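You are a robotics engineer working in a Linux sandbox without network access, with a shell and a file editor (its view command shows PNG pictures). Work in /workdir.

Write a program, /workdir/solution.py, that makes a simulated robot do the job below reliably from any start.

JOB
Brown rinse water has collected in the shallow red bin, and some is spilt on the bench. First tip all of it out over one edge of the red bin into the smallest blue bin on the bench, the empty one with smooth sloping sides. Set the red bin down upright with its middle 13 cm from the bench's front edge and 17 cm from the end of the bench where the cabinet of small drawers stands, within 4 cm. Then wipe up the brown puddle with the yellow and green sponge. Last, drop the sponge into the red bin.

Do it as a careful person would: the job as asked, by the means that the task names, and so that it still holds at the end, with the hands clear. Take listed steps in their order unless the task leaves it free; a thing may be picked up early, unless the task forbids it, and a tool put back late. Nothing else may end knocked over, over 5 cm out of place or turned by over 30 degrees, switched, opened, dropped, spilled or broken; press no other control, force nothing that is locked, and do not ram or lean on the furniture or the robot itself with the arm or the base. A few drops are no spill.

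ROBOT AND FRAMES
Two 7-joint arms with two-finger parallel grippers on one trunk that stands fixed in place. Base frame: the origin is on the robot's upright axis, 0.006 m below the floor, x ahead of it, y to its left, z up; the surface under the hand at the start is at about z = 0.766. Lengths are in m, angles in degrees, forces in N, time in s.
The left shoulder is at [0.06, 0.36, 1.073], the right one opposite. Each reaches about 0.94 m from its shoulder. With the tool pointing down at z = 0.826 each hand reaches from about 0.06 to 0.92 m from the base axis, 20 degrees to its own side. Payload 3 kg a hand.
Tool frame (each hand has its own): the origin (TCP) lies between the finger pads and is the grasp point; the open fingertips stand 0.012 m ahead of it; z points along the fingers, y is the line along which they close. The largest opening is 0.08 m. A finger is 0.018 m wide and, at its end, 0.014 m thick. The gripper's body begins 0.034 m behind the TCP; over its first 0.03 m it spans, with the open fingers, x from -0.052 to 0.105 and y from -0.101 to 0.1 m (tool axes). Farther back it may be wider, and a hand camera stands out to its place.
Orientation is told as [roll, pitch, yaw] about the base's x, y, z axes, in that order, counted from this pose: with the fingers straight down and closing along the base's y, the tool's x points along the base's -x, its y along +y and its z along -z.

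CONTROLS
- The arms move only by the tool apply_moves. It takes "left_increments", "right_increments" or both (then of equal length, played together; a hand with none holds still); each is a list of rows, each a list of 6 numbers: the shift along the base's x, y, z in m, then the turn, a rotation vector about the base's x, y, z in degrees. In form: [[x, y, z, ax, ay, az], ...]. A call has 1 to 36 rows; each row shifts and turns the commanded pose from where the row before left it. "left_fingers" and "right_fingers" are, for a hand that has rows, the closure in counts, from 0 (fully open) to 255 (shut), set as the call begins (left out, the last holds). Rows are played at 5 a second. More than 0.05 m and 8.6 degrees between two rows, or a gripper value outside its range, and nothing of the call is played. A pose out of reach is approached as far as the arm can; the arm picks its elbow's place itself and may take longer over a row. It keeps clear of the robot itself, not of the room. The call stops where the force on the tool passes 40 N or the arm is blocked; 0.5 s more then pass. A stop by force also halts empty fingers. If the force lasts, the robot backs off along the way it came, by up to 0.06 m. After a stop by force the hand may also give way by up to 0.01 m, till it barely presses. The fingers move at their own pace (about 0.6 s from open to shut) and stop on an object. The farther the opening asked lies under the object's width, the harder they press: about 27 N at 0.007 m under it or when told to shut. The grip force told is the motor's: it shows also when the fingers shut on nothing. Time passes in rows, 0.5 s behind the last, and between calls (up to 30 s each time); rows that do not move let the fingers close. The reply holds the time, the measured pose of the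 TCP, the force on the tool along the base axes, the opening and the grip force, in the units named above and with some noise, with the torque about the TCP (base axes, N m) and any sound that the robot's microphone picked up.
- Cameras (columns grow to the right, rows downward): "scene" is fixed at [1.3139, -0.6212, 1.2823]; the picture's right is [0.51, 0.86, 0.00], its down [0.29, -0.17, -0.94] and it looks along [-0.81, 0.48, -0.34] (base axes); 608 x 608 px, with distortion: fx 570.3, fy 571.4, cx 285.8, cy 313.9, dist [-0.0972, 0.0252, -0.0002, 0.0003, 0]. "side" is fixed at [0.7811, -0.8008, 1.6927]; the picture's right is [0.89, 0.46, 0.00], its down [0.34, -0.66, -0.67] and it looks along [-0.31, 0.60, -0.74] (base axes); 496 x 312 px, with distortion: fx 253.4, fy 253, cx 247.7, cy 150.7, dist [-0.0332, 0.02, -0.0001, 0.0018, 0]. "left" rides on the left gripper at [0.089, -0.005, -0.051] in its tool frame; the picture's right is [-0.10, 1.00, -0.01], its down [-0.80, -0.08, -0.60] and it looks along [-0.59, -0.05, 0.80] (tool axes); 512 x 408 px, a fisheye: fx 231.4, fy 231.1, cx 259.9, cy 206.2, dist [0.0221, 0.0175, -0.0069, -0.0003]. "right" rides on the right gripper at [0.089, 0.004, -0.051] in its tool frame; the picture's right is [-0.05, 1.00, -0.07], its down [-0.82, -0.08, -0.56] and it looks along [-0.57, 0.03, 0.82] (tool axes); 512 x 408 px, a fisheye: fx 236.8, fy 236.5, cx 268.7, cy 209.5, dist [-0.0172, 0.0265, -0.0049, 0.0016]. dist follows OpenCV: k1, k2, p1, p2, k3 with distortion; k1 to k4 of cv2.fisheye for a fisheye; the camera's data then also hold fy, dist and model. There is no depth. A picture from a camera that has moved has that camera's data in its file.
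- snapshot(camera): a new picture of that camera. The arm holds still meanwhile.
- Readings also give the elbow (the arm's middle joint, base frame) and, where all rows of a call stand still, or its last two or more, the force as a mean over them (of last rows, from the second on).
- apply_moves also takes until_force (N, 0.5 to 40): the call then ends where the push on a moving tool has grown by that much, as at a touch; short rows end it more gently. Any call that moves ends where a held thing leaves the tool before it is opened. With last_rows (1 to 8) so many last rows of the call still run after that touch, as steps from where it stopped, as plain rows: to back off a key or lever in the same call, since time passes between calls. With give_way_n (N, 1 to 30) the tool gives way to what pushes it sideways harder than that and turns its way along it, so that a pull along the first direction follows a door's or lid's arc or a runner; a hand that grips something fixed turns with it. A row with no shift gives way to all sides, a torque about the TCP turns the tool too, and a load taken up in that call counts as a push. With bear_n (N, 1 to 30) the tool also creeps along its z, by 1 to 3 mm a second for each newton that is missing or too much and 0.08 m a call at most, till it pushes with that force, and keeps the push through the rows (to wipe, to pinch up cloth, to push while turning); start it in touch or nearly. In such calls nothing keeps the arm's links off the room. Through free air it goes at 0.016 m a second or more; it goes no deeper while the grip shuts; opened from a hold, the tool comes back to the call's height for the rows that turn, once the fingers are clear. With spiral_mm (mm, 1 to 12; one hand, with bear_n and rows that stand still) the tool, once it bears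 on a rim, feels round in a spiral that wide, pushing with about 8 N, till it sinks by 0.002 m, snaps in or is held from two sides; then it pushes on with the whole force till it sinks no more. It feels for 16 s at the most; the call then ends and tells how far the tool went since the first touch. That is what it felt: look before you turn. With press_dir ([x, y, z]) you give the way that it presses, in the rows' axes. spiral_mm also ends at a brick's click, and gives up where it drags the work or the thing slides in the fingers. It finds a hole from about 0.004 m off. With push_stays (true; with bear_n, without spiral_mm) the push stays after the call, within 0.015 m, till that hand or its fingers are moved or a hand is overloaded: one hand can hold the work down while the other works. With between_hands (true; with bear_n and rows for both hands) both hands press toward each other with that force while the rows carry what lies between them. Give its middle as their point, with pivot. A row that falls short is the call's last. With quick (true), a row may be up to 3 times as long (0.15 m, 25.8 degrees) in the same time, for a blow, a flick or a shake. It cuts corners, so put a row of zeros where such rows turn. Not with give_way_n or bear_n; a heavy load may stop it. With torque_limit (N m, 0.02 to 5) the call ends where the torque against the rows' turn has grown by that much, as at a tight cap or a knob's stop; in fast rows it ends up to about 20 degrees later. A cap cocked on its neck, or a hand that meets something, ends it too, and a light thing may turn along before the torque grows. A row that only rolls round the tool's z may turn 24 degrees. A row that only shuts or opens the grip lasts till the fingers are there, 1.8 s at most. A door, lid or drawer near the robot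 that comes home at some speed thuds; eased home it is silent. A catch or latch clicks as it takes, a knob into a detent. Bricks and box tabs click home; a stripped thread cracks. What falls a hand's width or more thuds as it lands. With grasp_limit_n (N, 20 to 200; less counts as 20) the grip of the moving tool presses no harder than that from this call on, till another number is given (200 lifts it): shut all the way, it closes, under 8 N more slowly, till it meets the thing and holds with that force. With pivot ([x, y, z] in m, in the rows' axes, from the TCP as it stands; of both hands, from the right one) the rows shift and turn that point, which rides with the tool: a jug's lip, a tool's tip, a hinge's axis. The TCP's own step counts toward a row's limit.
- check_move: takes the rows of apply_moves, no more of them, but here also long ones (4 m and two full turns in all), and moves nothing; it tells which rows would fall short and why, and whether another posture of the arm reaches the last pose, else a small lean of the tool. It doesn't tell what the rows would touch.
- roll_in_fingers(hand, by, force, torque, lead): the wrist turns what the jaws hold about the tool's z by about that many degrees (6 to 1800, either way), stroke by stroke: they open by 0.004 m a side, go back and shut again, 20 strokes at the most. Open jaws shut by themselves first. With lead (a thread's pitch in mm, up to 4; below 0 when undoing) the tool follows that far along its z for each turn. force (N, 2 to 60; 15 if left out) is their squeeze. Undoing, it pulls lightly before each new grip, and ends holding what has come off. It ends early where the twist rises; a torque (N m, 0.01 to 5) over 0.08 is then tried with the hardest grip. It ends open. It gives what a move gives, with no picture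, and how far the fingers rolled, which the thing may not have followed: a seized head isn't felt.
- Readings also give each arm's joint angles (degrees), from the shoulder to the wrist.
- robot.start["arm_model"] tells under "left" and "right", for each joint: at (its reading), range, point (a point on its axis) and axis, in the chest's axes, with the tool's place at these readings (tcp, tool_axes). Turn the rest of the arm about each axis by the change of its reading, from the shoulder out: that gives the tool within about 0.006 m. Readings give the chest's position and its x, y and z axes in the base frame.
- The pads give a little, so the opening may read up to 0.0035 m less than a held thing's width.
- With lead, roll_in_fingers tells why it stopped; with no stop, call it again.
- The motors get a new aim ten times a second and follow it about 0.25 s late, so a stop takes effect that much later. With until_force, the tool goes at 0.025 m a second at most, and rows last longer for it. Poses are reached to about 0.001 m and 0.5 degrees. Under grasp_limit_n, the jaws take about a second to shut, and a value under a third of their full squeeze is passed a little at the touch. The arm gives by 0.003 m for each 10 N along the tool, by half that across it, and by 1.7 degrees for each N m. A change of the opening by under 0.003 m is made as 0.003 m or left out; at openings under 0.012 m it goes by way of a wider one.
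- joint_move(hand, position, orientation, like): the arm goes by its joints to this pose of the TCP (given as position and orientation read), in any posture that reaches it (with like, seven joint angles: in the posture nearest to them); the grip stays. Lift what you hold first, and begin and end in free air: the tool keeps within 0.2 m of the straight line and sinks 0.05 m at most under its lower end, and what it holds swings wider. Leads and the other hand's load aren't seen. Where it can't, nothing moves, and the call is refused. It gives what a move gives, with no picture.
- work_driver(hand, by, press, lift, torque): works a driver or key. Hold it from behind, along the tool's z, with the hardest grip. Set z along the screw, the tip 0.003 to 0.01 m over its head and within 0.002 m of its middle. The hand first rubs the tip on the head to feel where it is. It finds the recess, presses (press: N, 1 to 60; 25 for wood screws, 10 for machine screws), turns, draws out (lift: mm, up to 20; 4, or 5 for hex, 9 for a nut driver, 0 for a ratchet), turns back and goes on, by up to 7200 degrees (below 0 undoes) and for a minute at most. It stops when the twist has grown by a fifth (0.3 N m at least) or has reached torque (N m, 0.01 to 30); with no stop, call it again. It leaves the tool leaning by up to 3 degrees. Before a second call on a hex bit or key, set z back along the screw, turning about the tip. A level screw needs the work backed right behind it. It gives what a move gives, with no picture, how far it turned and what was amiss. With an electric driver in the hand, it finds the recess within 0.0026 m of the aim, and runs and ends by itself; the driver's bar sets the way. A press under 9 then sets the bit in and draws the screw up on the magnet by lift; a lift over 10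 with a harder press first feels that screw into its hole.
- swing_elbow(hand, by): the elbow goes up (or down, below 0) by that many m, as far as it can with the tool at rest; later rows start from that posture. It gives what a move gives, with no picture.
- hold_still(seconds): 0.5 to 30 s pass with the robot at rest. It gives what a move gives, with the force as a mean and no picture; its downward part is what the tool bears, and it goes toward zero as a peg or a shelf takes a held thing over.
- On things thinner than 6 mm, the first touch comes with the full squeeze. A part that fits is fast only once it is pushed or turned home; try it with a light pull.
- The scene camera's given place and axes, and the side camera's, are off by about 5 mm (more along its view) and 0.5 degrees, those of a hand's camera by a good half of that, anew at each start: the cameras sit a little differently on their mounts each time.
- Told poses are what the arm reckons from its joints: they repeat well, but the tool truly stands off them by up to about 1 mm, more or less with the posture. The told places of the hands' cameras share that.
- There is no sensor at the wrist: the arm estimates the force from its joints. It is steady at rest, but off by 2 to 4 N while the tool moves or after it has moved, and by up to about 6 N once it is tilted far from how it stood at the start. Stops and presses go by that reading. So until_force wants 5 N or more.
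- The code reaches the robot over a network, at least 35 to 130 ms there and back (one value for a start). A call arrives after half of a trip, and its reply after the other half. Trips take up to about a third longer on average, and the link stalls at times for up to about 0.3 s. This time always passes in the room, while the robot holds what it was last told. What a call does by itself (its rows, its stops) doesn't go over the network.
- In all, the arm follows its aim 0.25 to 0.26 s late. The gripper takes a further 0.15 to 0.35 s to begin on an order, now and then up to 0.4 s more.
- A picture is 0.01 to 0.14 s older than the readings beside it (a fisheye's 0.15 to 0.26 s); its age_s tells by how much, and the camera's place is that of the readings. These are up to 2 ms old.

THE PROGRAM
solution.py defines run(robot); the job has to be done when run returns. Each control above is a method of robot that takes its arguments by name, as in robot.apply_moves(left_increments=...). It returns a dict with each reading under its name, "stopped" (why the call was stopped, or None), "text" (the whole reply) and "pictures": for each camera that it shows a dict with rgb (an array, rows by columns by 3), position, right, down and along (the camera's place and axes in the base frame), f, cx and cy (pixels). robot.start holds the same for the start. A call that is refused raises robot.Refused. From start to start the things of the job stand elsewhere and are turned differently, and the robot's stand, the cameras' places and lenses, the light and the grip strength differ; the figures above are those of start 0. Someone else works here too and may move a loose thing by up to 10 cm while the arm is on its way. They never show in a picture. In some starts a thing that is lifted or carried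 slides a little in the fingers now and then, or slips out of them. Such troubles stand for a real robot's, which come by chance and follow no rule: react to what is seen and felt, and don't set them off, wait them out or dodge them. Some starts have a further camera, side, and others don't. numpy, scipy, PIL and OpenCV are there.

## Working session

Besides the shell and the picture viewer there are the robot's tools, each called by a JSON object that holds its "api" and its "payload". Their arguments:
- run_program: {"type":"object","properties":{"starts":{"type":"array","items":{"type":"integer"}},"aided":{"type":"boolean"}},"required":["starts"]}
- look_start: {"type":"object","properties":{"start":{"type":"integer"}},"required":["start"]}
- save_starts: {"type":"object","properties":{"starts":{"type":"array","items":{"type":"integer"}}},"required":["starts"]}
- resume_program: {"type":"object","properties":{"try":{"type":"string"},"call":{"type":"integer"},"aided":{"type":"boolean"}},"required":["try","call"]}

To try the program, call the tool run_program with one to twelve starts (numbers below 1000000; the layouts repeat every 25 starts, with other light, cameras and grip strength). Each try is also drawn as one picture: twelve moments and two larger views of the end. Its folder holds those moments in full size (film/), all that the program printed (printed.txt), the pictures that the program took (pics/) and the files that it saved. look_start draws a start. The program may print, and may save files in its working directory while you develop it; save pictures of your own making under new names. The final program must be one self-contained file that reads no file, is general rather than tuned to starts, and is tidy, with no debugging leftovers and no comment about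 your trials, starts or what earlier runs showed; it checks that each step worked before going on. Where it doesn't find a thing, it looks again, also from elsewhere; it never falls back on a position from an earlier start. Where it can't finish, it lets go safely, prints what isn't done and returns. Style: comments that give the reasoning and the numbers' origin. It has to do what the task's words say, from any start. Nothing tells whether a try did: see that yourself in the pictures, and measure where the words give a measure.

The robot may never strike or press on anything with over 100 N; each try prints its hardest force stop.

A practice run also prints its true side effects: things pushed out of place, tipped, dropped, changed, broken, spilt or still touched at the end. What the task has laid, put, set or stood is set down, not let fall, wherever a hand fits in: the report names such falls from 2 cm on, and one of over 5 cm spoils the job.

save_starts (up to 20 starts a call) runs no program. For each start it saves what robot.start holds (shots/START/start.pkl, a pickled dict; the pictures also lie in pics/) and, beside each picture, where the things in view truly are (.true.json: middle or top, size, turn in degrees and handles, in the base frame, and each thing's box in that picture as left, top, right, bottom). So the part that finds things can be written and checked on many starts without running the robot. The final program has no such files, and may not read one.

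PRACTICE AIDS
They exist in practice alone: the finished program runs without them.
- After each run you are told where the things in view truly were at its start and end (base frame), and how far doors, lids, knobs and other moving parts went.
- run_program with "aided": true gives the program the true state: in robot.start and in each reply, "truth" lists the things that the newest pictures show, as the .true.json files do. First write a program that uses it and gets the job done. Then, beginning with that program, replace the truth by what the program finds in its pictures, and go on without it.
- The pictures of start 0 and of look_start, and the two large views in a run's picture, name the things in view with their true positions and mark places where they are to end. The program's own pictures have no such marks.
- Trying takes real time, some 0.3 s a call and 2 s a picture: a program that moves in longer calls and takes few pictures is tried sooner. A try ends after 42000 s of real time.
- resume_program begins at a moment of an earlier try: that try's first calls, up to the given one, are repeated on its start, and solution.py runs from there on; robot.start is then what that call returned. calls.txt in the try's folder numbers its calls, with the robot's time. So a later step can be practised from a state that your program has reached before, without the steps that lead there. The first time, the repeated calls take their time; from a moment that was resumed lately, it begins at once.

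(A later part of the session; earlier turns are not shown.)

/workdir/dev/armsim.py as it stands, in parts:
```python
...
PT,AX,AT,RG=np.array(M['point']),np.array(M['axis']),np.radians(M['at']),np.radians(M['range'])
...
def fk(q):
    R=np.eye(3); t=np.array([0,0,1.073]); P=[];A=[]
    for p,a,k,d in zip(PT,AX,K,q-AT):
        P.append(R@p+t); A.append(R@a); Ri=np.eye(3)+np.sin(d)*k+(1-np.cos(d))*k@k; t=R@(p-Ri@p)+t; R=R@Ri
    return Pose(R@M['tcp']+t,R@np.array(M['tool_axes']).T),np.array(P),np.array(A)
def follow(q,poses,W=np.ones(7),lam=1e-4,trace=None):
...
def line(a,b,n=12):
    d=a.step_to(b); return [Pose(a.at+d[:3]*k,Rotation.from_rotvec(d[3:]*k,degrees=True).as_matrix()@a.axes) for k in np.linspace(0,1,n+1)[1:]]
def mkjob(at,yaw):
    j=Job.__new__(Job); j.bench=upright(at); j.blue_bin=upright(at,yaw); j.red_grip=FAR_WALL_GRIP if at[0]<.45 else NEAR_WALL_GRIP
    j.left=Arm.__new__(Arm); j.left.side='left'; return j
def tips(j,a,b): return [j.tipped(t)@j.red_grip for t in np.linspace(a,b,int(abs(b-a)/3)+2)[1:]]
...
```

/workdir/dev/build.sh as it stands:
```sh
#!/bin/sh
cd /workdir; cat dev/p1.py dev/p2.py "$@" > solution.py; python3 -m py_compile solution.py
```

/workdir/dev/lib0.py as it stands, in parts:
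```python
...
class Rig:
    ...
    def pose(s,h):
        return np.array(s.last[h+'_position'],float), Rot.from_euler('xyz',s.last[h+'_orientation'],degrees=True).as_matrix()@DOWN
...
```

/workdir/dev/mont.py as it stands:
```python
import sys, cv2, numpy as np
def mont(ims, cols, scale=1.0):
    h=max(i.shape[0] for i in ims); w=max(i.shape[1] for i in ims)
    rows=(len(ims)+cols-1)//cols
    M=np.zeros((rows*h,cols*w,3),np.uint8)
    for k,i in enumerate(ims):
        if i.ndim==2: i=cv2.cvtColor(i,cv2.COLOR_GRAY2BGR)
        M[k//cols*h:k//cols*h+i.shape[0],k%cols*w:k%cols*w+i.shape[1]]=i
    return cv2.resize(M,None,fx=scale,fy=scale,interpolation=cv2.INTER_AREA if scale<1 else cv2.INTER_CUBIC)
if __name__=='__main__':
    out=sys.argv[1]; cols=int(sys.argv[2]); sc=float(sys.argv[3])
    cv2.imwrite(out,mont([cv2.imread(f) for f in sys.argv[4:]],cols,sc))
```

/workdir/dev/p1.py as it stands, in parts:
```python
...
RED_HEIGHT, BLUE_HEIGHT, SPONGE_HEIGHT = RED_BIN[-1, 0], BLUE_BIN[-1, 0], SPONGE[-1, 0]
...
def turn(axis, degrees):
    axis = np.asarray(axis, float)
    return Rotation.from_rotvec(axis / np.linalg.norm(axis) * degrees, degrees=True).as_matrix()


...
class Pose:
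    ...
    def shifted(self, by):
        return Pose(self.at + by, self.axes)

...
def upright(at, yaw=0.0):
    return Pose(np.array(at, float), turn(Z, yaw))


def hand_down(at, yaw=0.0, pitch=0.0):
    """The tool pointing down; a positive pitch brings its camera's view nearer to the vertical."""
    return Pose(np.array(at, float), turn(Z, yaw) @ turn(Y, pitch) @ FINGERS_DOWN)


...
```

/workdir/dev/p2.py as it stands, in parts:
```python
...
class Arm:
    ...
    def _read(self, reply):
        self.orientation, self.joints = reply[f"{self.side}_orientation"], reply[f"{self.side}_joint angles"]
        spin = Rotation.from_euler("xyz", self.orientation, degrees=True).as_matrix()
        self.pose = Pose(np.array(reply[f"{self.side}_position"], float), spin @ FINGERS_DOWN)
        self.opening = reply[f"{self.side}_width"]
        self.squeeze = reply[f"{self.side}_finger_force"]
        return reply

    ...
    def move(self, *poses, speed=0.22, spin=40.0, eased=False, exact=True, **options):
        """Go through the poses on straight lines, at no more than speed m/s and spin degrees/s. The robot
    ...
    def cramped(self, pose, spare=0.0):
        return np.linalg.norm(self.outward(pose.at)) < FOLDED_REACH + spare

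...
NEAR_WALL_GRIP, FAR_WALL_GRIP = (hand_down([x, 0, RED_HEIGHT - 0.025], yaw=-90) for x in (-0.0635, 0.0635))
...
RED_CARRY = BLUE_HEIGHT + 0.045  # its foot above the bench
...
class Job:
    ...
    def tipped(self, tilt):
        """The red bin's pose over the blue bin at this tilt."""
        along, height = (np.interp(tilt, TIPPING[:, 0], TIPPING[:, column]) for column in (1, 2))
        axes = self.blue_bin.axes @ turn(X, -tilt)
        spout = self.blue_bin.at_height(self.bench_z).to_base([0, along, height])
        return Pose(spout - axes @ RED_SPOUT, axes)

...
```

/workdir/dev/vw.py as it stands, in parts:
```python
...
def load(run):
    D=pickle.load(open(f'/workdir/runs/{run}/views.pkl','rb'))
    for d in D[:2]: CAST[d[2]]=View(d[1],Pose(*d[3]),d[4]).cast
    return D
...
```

{"api": "run_program", "payload": {"starts": [7020], "aided": true}}

```text
start 7020: the program ran to its end; ended at 257 s after 101 calls; force stops 0; side effects: sponge was laid on the spill, not wiped over it; picture: runs/045_start7020/film.png
truly, at the start (base frame, m): red reject bin middle [0.585, 0.38, 0.805], turned 94.0 degrees; small blue parts bin middle [0.599, -0.007, 0.832], turned -77.0 degrees; packing bench front top [0.619, -0.41, 0.767], turned -90.0 degrees; sponge middle [0.646, -0.46, 0.783]; tare key middle [0.745, 0.298, 0.831], slid to -0.0 (shut 0.0, open 0.002); scale power key middle [0.742, 0.252, 0.831], slid to -0.0 (shut 0.0, open 0.002)
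truly, at the end (base frame, m): red reject bin middle [0.585, 0.38, 0.805], turned 94.0 degrees; small blue parts bin middle [0.599, -0.007, 0.832], turned -77.0 degrees; packing bench front top [0.619, -0.41, 0.767], turned -90.0 degrees; sponge middle [0.646, -0.46, 0.783]; tare key middle [0.745, 0.298, 0.831], slid to -0.0 (shut 0.0, open 0.002); scale power key middle [0.742, 0.252, 0.831], slid to -0.0 (shut 0.0, open 0.002); parts scale middle [0.85, 0.342, 0.812], turned -94.0 degrees
truly, parts that move: tare key slides from 0 (shut) to 2 (open) mm: -0 at the start, -0 to -0 on the way, -0 at the end; scale power key slides from 0 (shut) to 2 (open) mm: -0 at the start, -0 to -0 on the way, -0 at the end
lead [-6 0 -2 126 -0 54 -94] [-6 0 -2 126 -0 54 -94] [0 -0 0 0.1 0.007 0.1]
at 0 [29 33 20 85 -12 64 -26]
tip 45 [3 33 48 109 16 11 -55] wrist 0.36 False
tip 75 [-31 70 83 126 6 -15 -79] wrist 0.31 False
tip 0 [30 33 19 85 -11 64 -27] wrist 0.43 False
down [-2 8 0 145 -0 27 -87]
Trying to tip the water into the blue bin: the left wrist would come down on the blue bin.
lead [-8 0 1 126 -0 54 -94] [-8 0 1 126 -0 54 -94] [0 -0 0 0.093 0.106 0.1]
at 0 [28 34 22 85 -13 64 -25]
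tip 45 [1 34 49 109 14 10 -54] wrist 0.35 False
tip 75 [-31 70 82 126 3 -14 -76] wrist 0.3 False
tip 0 [28 34 22 85 -13 65 -26] wrist 0.43 True
down [-5 8 3 145 -1 27 -87]
Trying to tip the water into the blue bin: the left wrist would come down on the blue bin.
lead [-11 -0 3 126 0 54 -94] [-11 -0 3 126 0 54 -94] [-0 -0 -0 0 0 0]
at 0 [26 33 23 85 -14 64 -25]
tip 45 [0 35 50 109 12 10 -52] wrist 0.35 False
tip 75 [-31 69 82 126 0 -14 -74] wrist 0.3 False
tip 0 [26 34 23 85 -14 64 -25] wrist 0.43 False
down [-6 8 4 145 -0 27 -88]
Trying to tip the water into the blue bin: the left wrist would come down on the blue bin.
lead [-12 0 5 126 -0 54 -94] [-12 0 5 126 -0 54 -94] [-0 -0 0 0.1 0.007 0.1]
at 0 [26 34 24 85 -15 64 -24]
tip 45 [-0 35 51 109 10 10 -51] wrist 0.35 False
tip 75 [-31 70 81 126 -2 -15 -72] wrist 0.3 False
tip 0 [26 34 24 85 -14 64 -25] wrist 0.43 True
down [-8 8 5 145 -2 27 -87]
Trying to tip the water into the blue bin: the left wrist would come down on the blue bin.
Not done: tip the water into the blue bin; set the red bin down at its place; wipe up the puddle; drop the sponge into the red bin; see that the red bin is still at its place.
```

```bash
cd /workdir; grep -n "aim_at l" runs/045_start7020/log.txt | head -5 | cut -c1-330; grep -n "aim_at l" runs/040_start20/log.txt | head -5 | cut -c1-330; for r in runs/040_*; do grep -h lead $r/printed.txt; done
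cat > dev/e9.py <<'EOF'

def run(robot):
    L=Arm(robot,'left')
    def jm(p,o,like,tag):
        q=np.round(L.joints)
        try:
            r=L._read(robot.joint_move(hand='left',position=list(map(float,p)),orientation=o,like=like))
            print(tag,np.round(p,3),'from',q,'like',np.round(like),'->',np.round(L.joints),r['time_s'],r['text'][:100].replace('\n',' '))
        except robot.Refused as e: print(tag,'refused',e)
    home=L.pose; q0=list(L.joints); o0=L.orientation
    for x in (0.45,0.54,0.575,0.582,0.59,0.62,0.70):
        L.move(hand_down([x,0.43,1.022],-86))
        a,b,c,*o=L.joints
        jm(L.pose.at,L.orientation,[a+c+60,b,-60,*o],'inplace')
        if L.joints[2]>-35:
            jm(L.pose.at,L.orientation,[a+c+90,b+10,-90,*o],'more')
        if L.joints[2]>-35:
            jm(L.pose.at+[-.06,-.05,0],L.orientation,[a+c+60,b,-60,*o],'shift')
        jm(home.at,o0,q0,'home')
np.set_printoptions(suppress=True,formatter=dict(float=lambda v:'%g'%v))
EOF
sh dev/build.sh dev/e9.py
```

```text
25:15 t=28.9 (3) empty>take>aim_at l [0.5838, 0.4311, 1.0224] [-0.3, 0.0, -86.2] F [0.2, -0.8, 0.1] w 0.0801 g 0.1 q [-6, 0, -2, 126, 0, 54, -94]  
29:17 t=31.4 (2) empty>take>aim_at l [0.5839, 0.4308, 1.0226] [-0.3, 0.1, -86.1] F [0.3, -0.8, 0.0] w 0.0801 g 0.0 q [-6, 0, -2, 126, 0, 54, -94]  
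30:18 t=32.7 (1) empty>take>aim_at l [0.5839, 0.4308, 1.0226] [-0.3, 0.1, -86.1] F [0.2, -0.7, 0.0] w 0.0303 g 0.0 q [-6, 0, -2, 126, 0, 54, -94]  
31:19 t=34.1 (1) empty>take>aim_at l [0.5206, 0.3769, 0.8687] [-0.2, 0.1, -86.1] F [1.6, 0.2, -1.1] w 0.0303 g 0.0 q [-3, 7, 1, 145, 0, 28, -88]  
54:38 t=90.1 (3) empty>take>aim_at l [0.5847, 0.4301, 1.0229] [-0.1, 0.2, -86.4] F [1.7, -1.3, -0.2] w 0.0303 g 0.0 q [-8, 0, 1, 126, 0, 54, -94]  
25:15 t=32.5 (4) empty>take>aim_at l [0.5845, 0.431, 1.0058] [-0.2, 0.3, -85.6] F [0.3, 0.0, -1.1] w 0.08 g 0.0 q [-6, 1, -1, 127, 0, 52, -93]  
29:17 t=35.0 (3) empty>take>aim_at l [0.5844, 0.431, 1.006] [-0.1, 0.2, -85.6] F [0.8, 0.3, -1.7] w 0.08 g 0.1 q [40, 2, -48, 127, 2, 52, -94]  
30:18 t=36.7 (2) empty>take>aim_at l [0.5844, 0.4311, 1.006] [-0.1, 0.2, -85.5] F [0.8, 0.4, -1.7] w 0.0302 g 0.1 q [40, 2, -48, 127, 2, 52, -94]  
31:19 t=38.2 (2) empty>take>aim_at l [0.5218, 0.3761, 0.8538] [-0.1, 0.3, -85.5] F [-0.2, 0.5, 0.5] w 0.0302 g 0.1 q [39, 12, -38, 144, 16, 27, -99]  
lead [9 -42 -36 158 -27 61 -80] [25 -52 -50 156 -40 70 -69] [-0 0 0 -0.096 -0.027 0.2]
lead [8 -12 -8 142 -3 49 -109] [50 -18 -50 142 -18 51 -97] [-0 -0 0 -0.008 -0.316 0.098]
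lead [-0 -4 -4 132 -0 52 -94] [53 -8 -56 132 -8 52 -88] [0 -0.001 0.001 0 0 0]
lead [-1 -10 -20 139 -5 51 -94] [30 -15 -50 138 -15 52 -86] [0 0.001 0 0.048 0.218 0.101]
lead [-6 1 -1 127 -0 52 -93] [40 2 -48 127 2 52 -94] [-0 0 0 -0.092 -0.107 -0]
lead [-5 1 -2 127 0 52 -91] [44 2 -51 127 2 52 -92] [-0 -0 -0 -0.011 0.099 0.1]
```

{"api": "run_program", "payload": {"starts": [7020], "aided": true}}

```text
start 7020: the program ran to its end; ended at 58 s after 22 calls; force stops 0; side effects: sponge was laid on the spill, not wiped over it; picture: runs/046_start7020/film.png
truly, at the start (base frame, m): red reject bin middle [0.585, 0.38, 0.805], turned 94.0 degrees; small blue parts bin middle [0.599, -0.007, 0.832], turned -77.0 degrees; packing bench front top [0.619, -0.41, 0.767], turned -90.0 degrees; sponge middle [0.646, -0.46, 0.783]; tare key middle [0.745, 0.298, 0.831], slid to -0.0 (shut 0.0, open 0.002); scale power key middle [0.742, 0.252, 0.831], slid to -0.0 (shut 0.0, open 0.002)
truly, at the end (base frame, m): red reject bin middle [0.585, 0.38, 0.805], turned 94.0 degrees; small blue parts bin middle [0.599, -0.007, 0.832], turned -77.0 degrees; packing bench front top [0.619, -0.41, 0.767], turned -90.0 degrees; sponge middle [0.646, -0.46, 0.783]; tare key middle [0.745, 0.298, 0.831], slid to -0.0 (shut 0.0, open 0.002); scale power key middle [0.742, 0.252, 0.831], slid to -0.0 (shut 0.0, open 0.002)
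truly, parts that move: tare key slides from 0 (shut) to 2 (open) mm: -0 at the start, -0 to -0 on the way, -0 at the end; scale power key slides from 0 (shut) to 2 (open) mm: -0 at the start, -0 to -0 on the way, -0 at the end
4.4 left_position: [0.5467, 0.3652, 1.199] left_orientation: [0.0, 0.0, 0.1] left_wrist_for
inplace [0.575 0.43 1.022] from [2 -2 -10 128 -0 54 -94] like [52 -2 -60 128 -0 54 -94] -> [45 -2 -52 128 -2 54 -92] 19.3 time_s: 19.3 left_position: [0.5751, 0.4303, 1.0219] left_orientation: [-0.1, -0.1, -85.9] left_wris
home [0.546 0.365 1.199] from [45 -2 -52 128 -2 54 -92] like [-0 -14 -0 115 -0 79 -1] -> [-0 -14 -0 115 -0 79 -0] 22.2 time_s: 22.2 left_position: [0.5467, 0.3654, 1.1984] left_orientation: [0.1, 0.0, 0.1] left_wrist_fo
inplace [0.581 0.43 1.023] from [2 -0 -10 127 -0 54 -94] like [52 -0 -60 127 -0 54 -94] -> [2 -0 -10 127 -0 54 -94] 27.1 time_s: 27.1 left_position: [0.5811, 0.4299, 1.0229] left_orientation: [-0.2, 0.0, -86.1] left_wrist
more [0.581 0.43 1.023] from [2 -0 -10 127 -0 54 -94] like [82 10 -90 127 -0 54 -94] -> [86 6 -94 126 8 55 -99] 30.3 time_s: 30.3 left_position: [0.5809, 0.4294, 1.0229] left_orientation: [-0.5, 0.1, -86.0] left_wrist
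home [0.546 0.365 1.199] from [86 6 -94 126 8 55 -99] like [-0 -14 -0 115 -0 79 -1] -> [-1 -14 0 115 0 79 -1] 33.7 time_s: 33.7 left_position: [0.546, 0.3656, 1.1991] left_orientation: [-0.1, -0.1, 0.0] left_wrist_f
inplace [0.59 0.43 1.022] from [1 1 -9 125 0 54 -94] like [52 1 -60 125 0 54 -94] -> [28 1 -36 125 1 54 -94] 38.6 time_s: 38.6 left_position: [0.5904, 0.4299, 1.0222] left_orientation: [0.2, 0.0, -85.8] left_wrist_
home [0.546 0.365 1.199] from [28 1 -36 125 1 54 -94] like [-0 -14 -0 115 -0 79 -1] -> [2 -14 -2 115 -1 79 -0] 41.6 time_s: 41.6 left_position: [0.5461, 0.3653, 1.1985] left_orientation: [0.1, -0.1, -0.1] left_wrist_
inplace [0.62 0.43 1.022] from [2 6 -9 119 1 56 -94] like [53 6 -60 119 1 56 -94] -> [46 10 -54 118 9 57 -100] 46.4 time_s: 46.4 left_position: [0.6197, 0.4302, 1.0222] left_orientation: [-0.5, 0.2, -85.9] left_wrist
home [0.546 0.365 1.199] from [46 10 -54 118 9 57 -100] like [-0 -14 -0 115 -0 79 -1] -> [-0 -14 -0 115 0 79 -1] 49.5 time_s: 49.5 left_position: [0.5461, 0.3653, 1.1993] left_orientation: [-0.2, 0.0, 0.0] left_wrist_f
inplace [0.7 0.43 1.022] from [-4 19 -2 100 1 61 -93] like [54 19 -60 100 1 61 -93] -> [33 26 -46 100 20 63 -105] 54.3 time_s: 54.3 left_position: [0.6999, 0.43, 1.022] left_orientation: [0.1, -0.1, -85.8] left_wrist_fo
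home [0.546 0.365 1.199] from [33 26 -46 100 20 63 -105] like [-0 -14 -0 115 -0 79 -1] -> [-0 -14 -0 115 -0 79 -0] 57.5 time_s: 57.5 left_position: [0.546, 0.3654, 1.1993] left_orientation: [0.3, -0.1, 0.0] left_wrist_fo
```

```bash
cd /workdir; cat dev/vw.py | head -30; ls shots | wc -l; cat > /tmp/m.py <<'EOF'
import json,glob,numpy as np
rows={}
for d in glob.glob('/workdir/shots/*'):
    s=int(d.split('/')[-1]); T={}
    for f in glob.glob(d+'/**/*.true.json',recursive=True):
        J=json.load(open(f)); J=J if isinstance(J,list) else J.get('things',J)
        for t in J: T[t['name']]=t
    if 'small blue parts bin' in T and 'red reject bin' in T:
        b,r=T['small blue parts bin'],T['red reject bin']
        y=(b['yaw']+180)%180-90; ry=(r['yaw']+180)%180-90
        rows[s]=(*b['centre'][:2],y,*r['centre'][:2],ry,np.degrees(np.arctan2(b['centre'][0]-.06,.36-b['centre'][1]))-y)
import pickle; pickle.dump(rows,open('/tmp/geo.pkl','wb'))
seen=set()
for s,v in sorted(rows.items(),key=lambda kv:kv[1][-1]):
    k=(s%25,round(v[0],1))
    if k in seen: continue
    seen.add(k); print(s,s%25,np.round(v,2))
EOF
python3 /tmp/m.py
```

```text
import pickle, sys, numpy as np, cv2
sys.path.insert(0,'/workdir/dev')
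exec(open('/workdir/dev/p1.py').read()); exec(open('/workdir/dev/p2.py').read())
from mont import mont
from PIL import Image
CAST={}
def load(run):
    D=pickle.load(open(f'/workdir/runs/{run}/views.pkl','rb'))
    for d in D[:2]: CAST[d[2]]=View(d[1],Pose(*d[3]),d[4]).cast
    return D
def mk(d):
    v=View(d[1],Pose(*d[3]),d[4],CAST.get(d[2])); v.raw=np.asarray(d[1]['rgb']).copy(); v.truth=d[5]; return v
def tr(v,name):
    return next((t for t in v.truth or [] if t['name']==name),None)
def dots(im,px,c=(255,255,0)):
    for p in np.asarray(px).reshape(-1,2):
        if abs(p).max()<2000: cv2.circle(im,(int(round(p[0])),int(round(p[1]))),1,c,-1)
def ring(shape,pose):
    pts=[]
    for h,a,b,r in shape[[0,-1]]:
        t=np.linspace(-1,1,25)
        for s in(-1,1): pts+= [[s*a,u*b,h] for u in t]+[[u*a,s*b,h] for u in t]
    return pose.to_base(np.array(pts))
def show(ims,cols=3,scale=1.0,f='/tmp/o.png'): Image.fromarray(mont([np.uint8(i) for i in ims],cols,scale)).save(f)
117
4053 3 [ 0.37  0.06 11.    0.37  0.47 15.   35.03]
320 20 [ 6.000e-01 -1.000e-02  1.300e+01  5.800e-01  3.800e-01  4.000e+00
  4.275e+01]
3 3 [5.200e-01 3.000e-02 1.100e+01 5.300e-01 4.400e-01 1.500e+01 4.325e+01]
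158 8 [ 0.53 -0.07  2.    0.57  0.37  9.   45.16]
900010 10 [6.000e-01 1.000e-02 1.100e+01 5.900e-01 3.700e-01 6.000e+00 4.595e+01]
315 15 [ 0.55 -0.08  0.    0.56  0.35  0.   47.59]
321 21 [ 6.200e-01 -3.000e-02  7.000e+00  5.800e-01  3.800e-01 -8.000e+00
  4.824e+01]
323 23 [ 5.500e-01 -3.000e-02  2.000e+00  5.400e-01  3.900e-01  1.900e+01
  4.903e+01]
900000 0 [ 0.55 -0.09 -2.    0.56  0.26  5.   49.75]
162 12 [ 5.300e-01 -4.000e-02  0.000e+00  5.700e-01  3.900e-01 -7.000e+00
  4.991e+01]
1009 9 [ 0.58 -0.07  0.    0.56  0.34 20.   50.4 ]
317 17 [5.500e-01 5.000e-02 7.000e+00 5.000e-01 4.800e-01 1.400e+01 5.058e+01]
138 13 [ 0.6  -0.06  1.    0.59  0.3  20.   50.69]
151 1 [ 0.54 -0.07 -3.    0.55  0.39 -4.   51.26]
316 16 [ 0.54 -0.1  -6.    0.56  0.4  15.   51.85]
4032 7 [ 5.400e-01 -3.000e-02 -1.000e+00  4.900e-01  3.200e-01 -2.000e+01
  5.209e+01]
50030 5 [ 5.60e-01 -4.00e-02 -1.00e+00  5.50e-01  3.90e-01  2.80e+01  5.24e+01]
318 18 [  0.54  -0.1   -6.     0.56   0.25 -22.    52.41]
50036 11 [ 6.100e-01  1.000e-02  5.000e+00  6.100e-01  4.200e-01 -1.000e+00
  5.242e+01]
50029 4 [ 0.54 -0.11 -8.    0.56  0.34 30.   53.48]
319 19 [5.700e-01 1.000e-02 2.000e+00 5.100e-01 4.200e-01 1.000e+00 5.352e+01]
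148 23 [6.000e-01 2.000e-02 2.000e+00 5.900e-01 4.400e-01 1.900e+01 5.549e+01]
324 24 [5.70e-01 2.00e-02 0.00e+00 5.80e-01 5.00e-01 3.00e+00 5.67e+01]
314 14 [  0.51  -0.08 -12.     0.57   0.41   0.    57.97]
900002 2 [ 0.62 -0.06 -5.    0.62  0.37 23.   58.06]
147 22 [ 5.800e-01  5.000e-02  1.000e+00  5.500e-01  5.000e-01 -1.600e+01
  5.823e+01]
181 6 [  0.59  -0.11 -11.     0.6    0.36   1.    59.45]
```

```bash
cd /workdir; nproc; cat > /tmp/s.py <<'EOF'
__name__='x'
exec(open('/workdir/dev/armsim.py').read())
np.set_printoptions(suppress=True,linewidth=200)
rows=pickle.load(open('/tmp/geo.pkl','rb'))
def sim(v,lead,dy=0,dx=0,cap=None):
    bx,by,byaw,rx,ry,ryaw,m=v
    az=np.degrees(np.arctan2(bx+dx-.06,.36-by-dy))
    if cap: byaw=min(byaw,az-cap)
    j=mkjob([bx+dx,by+dy,.766],byaw); red=upright([rx,ry,.766],ryaw); j.red_grip=FAR_WALL_GRIP if rx<.45 else NEAR_WALL_GRIP
    view=red@hand_down([0,.05,RED_HEIGHT+.18],-90)
    q=follow(AT.copy(),line(fk(AT)[0],view,15))
    W=np.ones(7); W[2]=1e-6
    if lead is not None:
      for t in np.linspace(q[2],-np.radians(lead),12):
        q[0]-=t-q[2]; q[2]=t; q=follow(q,[view],W)
    for p in (red@j.red_grip,red.shifted(Z*RED_CARRY)@j.red_grip,j.tipped(0)@j.red_grip): q=follow(q,line(fk(q)[0],p))
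    q=follow(q,tips(j,0,75)); E=fk(q)[0]; top=(E.axes@turn(Z,np.degrees(q[6]))@X)[2]
    q=follow(q,tips(j,75,106)); return top,fk(q)[1][5][2]-.766
seen=set()
for s,v in sorted(rows.items(),key=lambda kv:kv[1][-1]):
    k=(s%25,round(v[0],1))
    if k in seen: continue
    seen.add(k)
    if len(seen)>7 and len(seen)<26: continue
    for dy in (0,-.1):
        print(s,dy,round(v[-1]),' | '.join('%5.2f %.2f'%sim(v,l,dy) for l in (None,20,30,40,50,60,90)))
EOF
time python3 /tmp/s.py
```

```text
2
4053 0 35  0.78 0.30 |  0.77 0.30 |  0.78 0.30 |  0.78 0.30 |  0.79 0.30 | -0.91 0.14 | -0.94 0.25
4053 -0.1 35  0.81 0.30 |  0.22 0.17 |  0.81 0.31 |  0.80 0.30 |  0.79 0.30 |  0.77 0.30 | -0.82 0.30
320 0 43  0.48 0.14 |  0.94 0.31 |  0.78 0.30 |  0.74 0.30 |  0.72 0.30 |  0.71 0.30 |  0.70 0.30
320 -0.1 43 -0.18 0.15 | -0.01 0.15 |  0.50 0.15 |  0.83 0.31 |  0.75 0.30 |  0.71 0.30 |  0.68 0.30
3 0 43  0.79 0.30 |  0.79 0.30 |  0.78 0.30 |  0.77 0.30 |  0.77 0.30 |  0.76 0.30 |  0.76 0.30
3 -0.1 43 -0.11 0.16 | -0.23 0.16 |  0.26 0.16 |  0.86 0.31 |  0.80 0.30 |  0.77 0.30 |  0.77 0.30
158 0 45  0.41 0.14 |  0.91 0.14 |  0.77 0.30 |  0.74 0.30 |  0.72 0.30 |  0.71 0.30 |  0.66 0.30
158 -0.1 45 -0.21 0.14 | -0.04 0.14 |  0.43 0.14 |  0.81 0.31 |  0.73 0.30 |  0.70 0.30 |  0.60 0.30
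900010 0 46  0.85 0.31 |  0.78 0.31 |  0.74 0.30 |  0.72 0.30 |  0.71 0.30 |  0.70 0.30 |  0.66 0.30
900010 -0.1 46 -0.04 0.14 |  0.22 0.14 |  0.93 0.31 |  0.76 0.31 |  0.72 0.30 |  0.69 0.30 |  0.62 0.30
315 0 48  0.49 0.30 |  0.79 0.31 |  0.74 0.30 |  0.71 0.30 |  0.70 0.30 |  0.68 0.30 |  0.63 0.29
315 -0.1 48 -0.08 0.31 |  0.11 0.31 |  0.59 0.31 |  0.73 0.31 |  0.68 0.30 |  0.65 0.30 |  0.57 0.29
321 0 48  0.66 0.30 |  0.74 0.31 |  0.71 0.30 |  0.69 0.30 |  0.67 0.30 |  0.66 0.30 |  0.65 0.30
321 -0.1 48  0.08 0.31 |  0.23 0.31 |  0.66 0.31 |  0.69 0.31 |  0.66 0.30 |  0.63 0.30 |  0.61 0.30
147 0 58  0.70 0.30 |  0.71 0.30 |  0.70 0.30 |  0.70 0.30 |  0.69 0.30 |  0.69 0.30 |  0.63 0.29
147 -0.1 58  0.72 0.31 |  0.46 0.30 |  0.73 0.30 |  0.70 0.30 |  0.69 0.30 |  0.68 0.30 |  0.56 0.29
181 0 59  0.53 0.29 |  0.60 0.30 |  0.62 0.30 |  0.62 0.30 |  0.61 0.29 |  0.61 0.29 |  0.56 0.29
181 -0.1 59 -0.13 0.23 | -0.13 0.23 | -0.13 0.23 | -0.13 0.23 | -0.13 0.23 | -0.13 0.23 | -0.13 0.23
real	0m5.309s
user	0m5.274s
sys	0m0.032s
```

```bash
cd /workdir; cat > /tmp/s2.py <<'EOF'
__name__='x'
exec(open('/workdir/dev/armsim.py').read())
np.set_printoptions(suppress=True,linewidth=200)
rows=pickle.load(open('/tmp/geo.pkl','rb'))
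def sim(v,lead,dy=0,dx=0,skew=0,verbose=False):
    bx,by,byaw,rx,ry,ryaw,m=v
    j=mkjob([bx+dx,by+dy,.766],byaw-skew); red=upright([rx,ry,.766],ryaw); j.red_grip=FAR_WALL_GRIP if j.left.cramped(red@NEAR_WALL_GRIP,.04) else NEAR_WALL_GRIP
    view=red@hand_down([0,.05,RED_HEIGHT+.18],-90)
    q=follow(AT.copy(),line(fk(AT)[0],view,15))
    W=np.ones(7); W[2]=1e-6
    if lead is not None:
      for t in np.linspace(q[2],-np.radians(lead),12):
        q[0]-=t-q[2]; q[2]=t; q=follow(q,[view],W)
    for p in ((red@j.red_grip).shifted(Z*.05),red@j.red_grip,red.shifted(Z*RED_CARRY)@j.red_grip,j.tipped(0)@j.red_grip):
        q=follow(q,line(fk(q)[0],p,20))
        if verbose: print(np.degrees(q).round())
    lo=9
    for a,b in ((0,45),(45,60),(60,75),(75,88)):
        q=follow(q,tips(j,a,b))
        if verbose: print(b,np.degrees(q).round())
    E=fk(q)[0]; top=(E.axes@turn(Z,np.degrees(q[6]))@X)[2]; h=fk(q)[1][5][2]-.766
    q=follow(q,tips(j,88,106))
    if verbose: print(np.degrees(q).round())
    return top,h,fk(q)[1][5][2]-.766
if len(sys.argv)==1:
  for l in (40,50,60): print(sim(rows[4053],l,verbose=True))
  print(sim(rows[158],20,verbose=True))
  for s in (4053,320,3,158,315,181):
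    v=rows[s]
    for dy in (0,-.1):
      for sk in (0,10,20):
        print(s,dy,sk,' | '.join('%5.2f %.2f %.2f'%sim(v,l,dy,0,sk) for l in (None,20,30,40,50,60)))
EOF
time python3 /tmp/s2.py; grep -n "WRIST_\|FOLDED\|^BLUE\|^RED" dev/p1.py; cat runs/040_start128/printed.txt
```

```text
[ 39.  -2. -59. 157.  -4.  24. -91.]
[  30.   13.  -43.  155.   31.   18. -116.]
[ 28. -28. -47. 151. -26.  52. -74.]
[ 61.   8. -16. 121.   3.  51. -36.]
45 [  55.    4.   -8.  131.   79.   22. -102.]
60 [  52.   -1.  -10.  136.  106.   33. -129.]
75 [  49.   -5.  -14.  144.  117.   49. -144.]
88 [  46.   -6.  -18.  150.  121.   66. -151.]
[  41.    1.  -25.  156.  121.   95. -159.]
(np.float64(0.8774475780934259), np.float64(0.3635534269933842), np.float64(0.3032623020167944))
[ 66. -16. -92. 155. -35.  29. -69.]
[  93.  -20. -122.  153.  -48.   23.  -60.]
[ 38. -35. -58. 150. -36.  56. -67.]
[ 77.   9. -33. 121.   6.  51. -38.]
45 [  71.    4.  -24.  131.   80.   23. -102.]
60 [  68.   -1.  -26.  136.  106.   32. -129.]
75 [  64.   -5.  -30.  144.  117.   48. -145.]
88 [  61.   -7.  -34.  150.  120.   65. -152.]
[  57.    1.  -41.  156.  121.   95. -159.]
(np.float64(0.8841082380656855), np.float64(0.36413910628264623), np.float64(0.3032149714321215))
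[ 65. -59. -92. 150. -75.  62. -45.]
[  70.  -60. -102.  149.  -83.   58.  -41.]
[ 56. -61. -70. 147. -58.  76. -50.]
[ 153.  -29. -102.  120.  -34.   59.  -10.]
45 [ 141.  -39. -102.  136.  -45.    4.  -10.]
60 [ 138.  -43. -105.  142.  -50.  -14.  -13.]
75 [ 134.  -52. -109.  146.  -56.  -28.  -18.]
88 [ 129.  -66. -111.  148.  -65.  -32.  -25.]
[ 122.  -90. -116.  144.  -93.  -33.  -18.]
(np.float64(-0.9072389624556048), np.float64(0.20649413465364996), np.float64(0.1438140243373408))
[ 17.   6. -16. 147.   4.  27. -84.]
[ 15.  15. -13. 146.  10.  20. -88.]
[ 17. -11. -17. 143.  -4.  47. -78.]
[ 46.  29.   9.  91.  -5.  61. -32.]
45 [ 20.  26.  39. 110.  41.  15. -75.]
60 [  -7.   39.   70.  115.   67.    4. -112.]
75 [ -23.   75.   94.  119.   71.  -14. -145.]
88 [ -30.   97.  100.  127.   61.  -16. -152.]
[ -31.   97.   72.  116. -105.  -28.    0.]
(np.float64(0.8786946529585661), np.float64(0.36366293361106705), np.float64(0.13966687187654747))
4053 0 0  0.87 0.36 0.30 |  0.86 0.36 0.30 |  0.87 0.36 0.30 |  0.88 0.36 0.30 |  0.88 0.36 0.30 | -0.91 0.21 0.14
4053 0 10  0.84 0.36 0.30 |  0.84 0.36 0.30 |  0.84 0.36 0.30 |  0.84 0.36 0.30 |  0.85 0.36 0.30 | -0.69 0.23 0.29
4053 0 20  0.82 0.36 0.30 |  0.82 0.36 0.30 |  0.82 0.36 0.30 |  0.82 0.36 0.30 |  0.82 0.36 0.30 | -0.38 0.25 0.27
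4053 -0.1 0  0.90 0.37 0.30 |  0.20 0.30 0.17 |  0.90 0.37 0.31 |  0.90 0.37 0.30 |  0.89 0.36 0.30 | -0.54 0.24 0.30
4053 -0.1 10  0.86 0.36 0.30 |  0.76 0.35 0.14 |  0.86 0.36 0.30 |  0.85 0.36 0.30 |  0.85 0.36 0.30 | -1.00 0.20 0.14
4053 -0.1 20  0.82 0.36 0.30 |  0.86 0.36 0.30 |  0.83 0.36 0.30 |  0.82 0.36 0.30 |  0.81 0.36 0.30 |  0.78 0.35 0.29
320 0 0  0.57 0.34 0.14 |  0.70 0.35 0.14 |  0.89 0.36 0.30 |  0.86 0.36 0.30 |  0.85 0.36 0.30 |  0.84 0.36 0.30
320 0 10  0.87 0.36 0.30 |  0.84 0.36 0.30 |  0.82 0.36 0.30 |  0.81 0.36 0.30 |  0.80 0.36 0.30 |  0.79 0.36 0.30
320 0 20  0.78 0.36 0.30 |  0.78 0.35 0.30 |  0.77 0.35 0.30 |  0.77 0.35 0.30 |  0.76 0.35 0.29 |  0.76 0.35 0.29
320 -0.1 0 -0.08 0.28 0.15 |  0.09 0.29 0.15 |  0.55 0.33 0.15 |  0.97 0.37 0.31 |  0.90 0.37 0.31 |  0.87 0.36 0.30
320 -0.1 10  0.41 0.32 0.30 |  0.63 0.34 0.30 |  0.90 0.37 0.31 |  0.85 0.36 0.30 |  0.82 0.36 0.30 |  0.80 0.36 0.30
320 -0.1 20  0.69 0.35 0.29 |  0.77 0.35 0.30 |  0.78 0.36 0.30 |  0.77 0.35 0.30 |  0.75 0.35 0.30 |  0.74 0.35 0.29
3 0 0  0.88 0.36 0.30 |  0.89 0.36 0.30 |  0.88 0.36 0.30 |  0.87 0.36 0.30 |  0.87 0.36 0.30 |  0.87 0.36 0.30
3 0 10  0.84 0.36 0.30 |  0.84 0.36 0.30 |  0.84 0.36 0.30 |  0.83 0.36 0.30 |  0.83 0.36 0.30 |  0.83 0.36 0.30
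3 0 20  0.81 0.36 0.30 |  0.81 0.36 0.30 |  0.81 0.36 0.30 |  0.80 0.36 0.30 |  0.80 0.36 0.30 |  0.80 0.36 0.30
3 -0.1 0 -0.07 0.28 0.16 | -0.18 0.27 0.16 |  0.26 0.31 0.16 |  0.96 0.37 0.31 |  0.91 0.37 0.31 |  0.89 0.36 0.30
3 -0.1 10  0.68 0.35 0.14 |  0.50 0.33 0.14 |  0.92 0.37 0.31 |  0.86 0.36 0.30 |  0.85 0.36 0.30 |  0.83 0.36 0.30
3 -0.1 20  0.84 0.36 0.30 |  0.85 0.36 0.30 |  0.82 0.36 0.30 |  0.81 0.36 0.30 |  0.80 0.36 0.30 |  0.79 0.36 0.30
158 0 0  0.51 0.33 0.14 |  0.88 0.36 0.14 |  0.88 0.36 0.30 |  0.86 0.36 0.30 |  0.85 0.36 0.30 |  0.84 0.36 0.30
158 0 10  0.86 0.36 0.30 |  0.83 0.36 0.30 |  0.82 0.36 0.30 |  0.81 0.36 0.30 |  0.80 0.36 0.30 |  0.79 0.36 0.30
158 0 20  0.78 0.35 0.30 |  0.78 0.35 0.30 |  0.77 0.35 0.30 |  0.77 0.35 0.30 |  0.76 0.35 0.29 |  0.76 0.35 0.29
158 -0.1 0 -0.09 0.28 0.14 |  0.08 0.29 0.14 |  0.51 0.33 0.14 |  0.97 0.37 0.31 |  0.89 0.36 0.30 |  0.86 0.36 0.30
158 -0.1 10  0.34 0.32 0.30 |  0.55 0.33 0.30 |  0.87 0.36 0.30 |  0.83 0.36 0.30 |  0.81 0.36 0.30 |  0.79 0.36 0.30
158 -0.1 20  0.61 0.34 0.29 |  0.71 0.35 0.29 |  0.76 0.35 0.30 |  0.75 0.35 0.30 |  0.74 0.35 0.29 |  0.73 0.35 0.29
315 0 0  0.63 0.34 0.30 |  0.95 0.37 0.31 |  0.87 0.36 0.30 |  0.84 0.36 0.30 |  0.83 0.36 0.30 |  0.81 0.36 0.30
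315 0 10  0.82 0.36 0.30 |  0.81 0.36 0.30 |  0.80 0.36 0.30 |  0.79 0.36 0.30 |  0.78 0.35 0.30 |  0.77 0.35 0.30
315 0 20  0.75 0.35 0.29 |  0.75 0.35 0.29 |  0.75 0.35 0.29 |  0.75 0.35 0.29 |  0.74 0.35 0.29 |  0.74 0.35 0.29
315 -0.1 0  0.07 0.29 0.31 |  0.26 0.31 0.31 |  0.73 0.35 0.31 |  0.92 0.37 0.31 |  0.86 0.36 0.30 |  0.83 0.36 0.30
315 -0.1 10  0.44 0.32 0.29 |  0.64 0.34 0.29 |  0.81 0.36 0.30 |  0.80 0.36 0.30 |  0.78 0.35 0.30 |  0.76 0.35 0.30
315 -0.1 20  0.60 0.34 0.29 |  0.68 0.35 0.29 |  0.72 0.35 0.29 |  0.72 0.35 0.29 |  0.71 0.35 0.29 |  0.71 0.35 0.29
181 0 0  0.71 0.35 0.29 |  0.76 0.35 0.30 |  0.76 0.35 0.30 |  0.75 0.35 0.30 |  0.74 0.35 0.29 |  0.73 0.35 0.29
181 0 10  0.68 0.35 0.29 |  0.70 0.35 0.29 |  0.70 0.35 0.29 |  0.70 0.35 0.29 |  0.70 0.35 0.29 |  0.70 0.35 0.29
181 0 20  0.63 0.34 0.28 |  0.65 0.34 0.28 |  0.67 0.35 0.29 |  0.67 0.35 0.29 |  0.67 0.35 0.29 |  0.67 0.35 0.28
181 -0.1 0  0.07 0.29 0.23 |  0.07 0.29 0.23 |  0.07 0.29 0.23 |  0.07 0.29 0.23 |  0.07 0.29 0.23 |  0.07 0.29 0.23
181 -0.1 10  0.49 0.33 0.28 |  0.58 0.34 0.29 |  0.64 0.34 0.29 |  0.65 0.34 0.29 |  0.65 0.34 0.29 |  0.65 0.34 0.29
181 -0.1 20  0.49 0.33 0.27 |  0.54 0.33 0.28 |  0.58 0.34 0.28 |  0.60 0.34 0.28 |  0.60 0.34 0.28 |  0.61 0.34 0.28
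24:RED_BIN = np.array([[0.003, 0.0614, 0.1416, 0.008],
27:BLUE_BIN = np.array([[0.003, 0.076, 0.130, 0.012],
36:RED_HEIGHT, BLUE_HEIGHT, SPONGE_HEIGHT = RED_BIN[-1, 0], BLUE_BIN[-1, 0], SPONGE[-1, 0]
42:FOLDED_REACH = 0.29  # the elbow's range lets a hand at bench level no nearer to its shoulder's axis
46:WRIST_BEHIND, WRIST_ASIDE = 0.207, 0.088  # the wrist's centre: behind the TCP, and off the tool's axis
lead [9 -42 -36 158 -27 61 -80] [25 -52 -50 156 -40 70 -69] [-0 0 0 -0.096 -0.027 0.2]
at 0 [73 8 -28 121 5 52 -37]
tip 45 [66 3 -19 132 80 24 -102] wrist 0.4 True
tip 75 [59 -6 -24 144 115 48 -143] wrist 0.39 True
tip 106.0 [56 0 -41 156 120 94 -158] wrist 0.3 True
tip 0 [76 8 -32 121 5 52 -38] wrist 0.43 True
down [50 -23 -78 162 -47 31 -69]
aside [29 -32 -77 101 -13 105 -43]
The job is done.
real	0m13.711s
user	0m13.616s
sys	0m0.063s
```

```bash
cd /workdir; cat > /tmp/s3.py <<'EOF'
__name__='x'
exec(open('/workdir/dev/armsim.py').read())
np.set_printoptions(suppress=True,linewidth=200)
rng=np.random.default_rng(int(sys.argv[1]))
def jm(q,lead):
    like=q.copy(); like[0]=q[0]+q[2]+lead; like[2]=-lead; T=fk(q)[0]
    for _ in range(40):
        E,P,A=fk(q); J=np.r_[np.cross(A,E.at-P).T,A.T]; n=np.linalg.svd(J)[2][-1]; s=n@(like-q)
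        if abs(s)<.01: break
        q=follow(q+n*np.clip(s*.5,-.08,.08),[T])
    return q
def go(q,*ps):
    for p in ps: q=follow(q,line(fk(q)[0],p,14))
    return q
out=[]
for i in range(250):
    bx=rng.uniform(.35,.68); by=rng.uniform(-.14,.1); byaw=rng.uniform(-14,15); rx=bx+rng.uniform(-.05,.05); ry=by+rng.uniform(.35,.5); ryaw=rng.uniform(-25,30)
    j=mkjob([bx,by,.766],byaw); red=upright([rx,ry,.766],ryaw); j.red_grip=FAR_WALL_GRIP if j.left.cramped(red@NEAR_WALL_GRIP,.04) else NEAR_WALL_GRIP
    q0=go(AT.copy(),hand_down([rng.uniform(.45,.56),rng.uniform(.2,.38),1.23]))
    q0=go(q0,hand_down([.6,.55,1.116],pitch=25),hand_down([bx-.03,by+.43,1.066],pitch=28),red@hand_down([0,.05,RED_HEIGHT+.18],-90))
    row=[bx,by,byaw,rx,ry,ryaw,*np.degrees(q0[1:3])]
    for lead in (None,50,60):
        q=q0 if lead is None else jm(q0,np.radians(lead)); row.append(np.degrees(q[2]))
        q=go(q,(red@j.red_grip).shifted(Z*.05),red@j.red_grip,red.shifted(Z*RED_CARRY)@j.red_grip)
        for skew in (0,10,20):
            j.blue_bin=upright([bx,by,.766],byaw-skew)
            q=follow(go(q,j.tipped(0)@j.red_grip),tips(j,0,75))
            if np.degrees(q[5])>20: break
            q=follow(q,tips(j,75,0))
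        else: skew=99
        q6=np.degrees(q[5]); q=follow(q,tips(j,75,106)); row+=[skew,q6,fk(q)[1][5][2]-.766]
    out.append(row)
np.save('/tmp/mc%s.npy'%sys.argv[1],out)
EOF
(python3 /tmp/s3.py 1 & python3 /tmp/s3.py 2; wait); python3 -c "
import numpy as np
np.set_printoptions(suppress=True,linewidth=200)
R=np.r_[np.load('/tmp/mc1.npy'),np.load('/tmp/mc2.npy')]
for lo,hi in ((-70,-45),(-45,-35),(-35,-25),(-25,-15),(-15,-5),(-5,5),(5,40)):
    S=R[(R[:,6]>=lo)&(R[:,6]<hi)]
    if len(S): print(lo,hi,len(S),'rx %.2f'%S[:,3].mean(),*['| q3 %.0f (%.0f..%.0f) skew %s missed %d'%(S[:,c].mean(),S[:,c].min(),S[:,c].max(),[int((S[:,c+1]==k).sum()) for k in (0,10,20,99)],((S[:,c+1]<99)&(S[:,c+3]<.25)).sum()) for c in (8,12,16)])
print(R[R[:,17]>0].round(2))
print(np.sort(R[R[:,17]==0][:,18]).round()[:20])
"
```

```text
-70 -45 19 rx 0.34 | q3 -23 (-43..-11) skew [14, 3, 2, 0] missed 0 | q3 -37 (-46..-32) skew [19, 0, 0, 0] missed 0 | q3 -40 (-49..-36) skew [19, 0, 0, 0] missed 0
-45 -35 43 rx 0.38 | q3 -25 (-42..-9) skew [32, 2, 8, 1] missed 0 | q3 -39 (-45..-32) skew [43, 0, 0, 0] missed 0 | q3 -43 (-49..-37) skew [43, 0, 0, 0] missed 0
-35 -25 70 rx 0.42 | q3 -25 (-42..-8) skew [58, 7, 5, 0] missed 0 | q3 -40 (-46..-36) skew [70, 0, 0, 0] missed 0 | q3 -45 (-51..-41) skew [70, 0, 0, 0] missed 0
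-25 -15 70 rx 0.46 | q3 -22 (-43..-5) skew [46, 15, 7, 2] missed 0 | q3 -43 (-47..-38) skew [70, 0, 0, 0] missed 0 | q3 -48 (-53..-43) skew [70, 0, 0, 0] missed 0
-15 -5 89 rx 0.52 | q3 -13 (-39..-1) skew [36, 26, 20, 7] missed 1 | q3 -46 (-48..-42) skew [89, 0, 0, 0] missed 0 | q3 -53 (-57..-48) skew [89, 0, 0, 0] missed 0
-5 5 91 rx 0.57 | q3 -7 (-26..3) skew [45, 22, 20, 4] missed 0 | q3 -49 (-50..-48) skew [91, 0, 0, 0] missed 0 | q3 -59 (-60..-57) skew [91, 0, 0, 0] missed 0
5 40 118 rx 0.64 | q3 0 (-10..9) skew [59, 43, 13, 3] missed 4 | q3 -46 (-49..-41) skew [118, 0, 0, 0] missed 2 | q3 -53 (-58..-47) skew [118, 0, 0, 0] missed 2
[]
[29. 30. 30. 31. 32. 32. 33. 33. 33. 33. 34. 35. 35. 35. 35. 35. 35. 35. 36. 36.]
```

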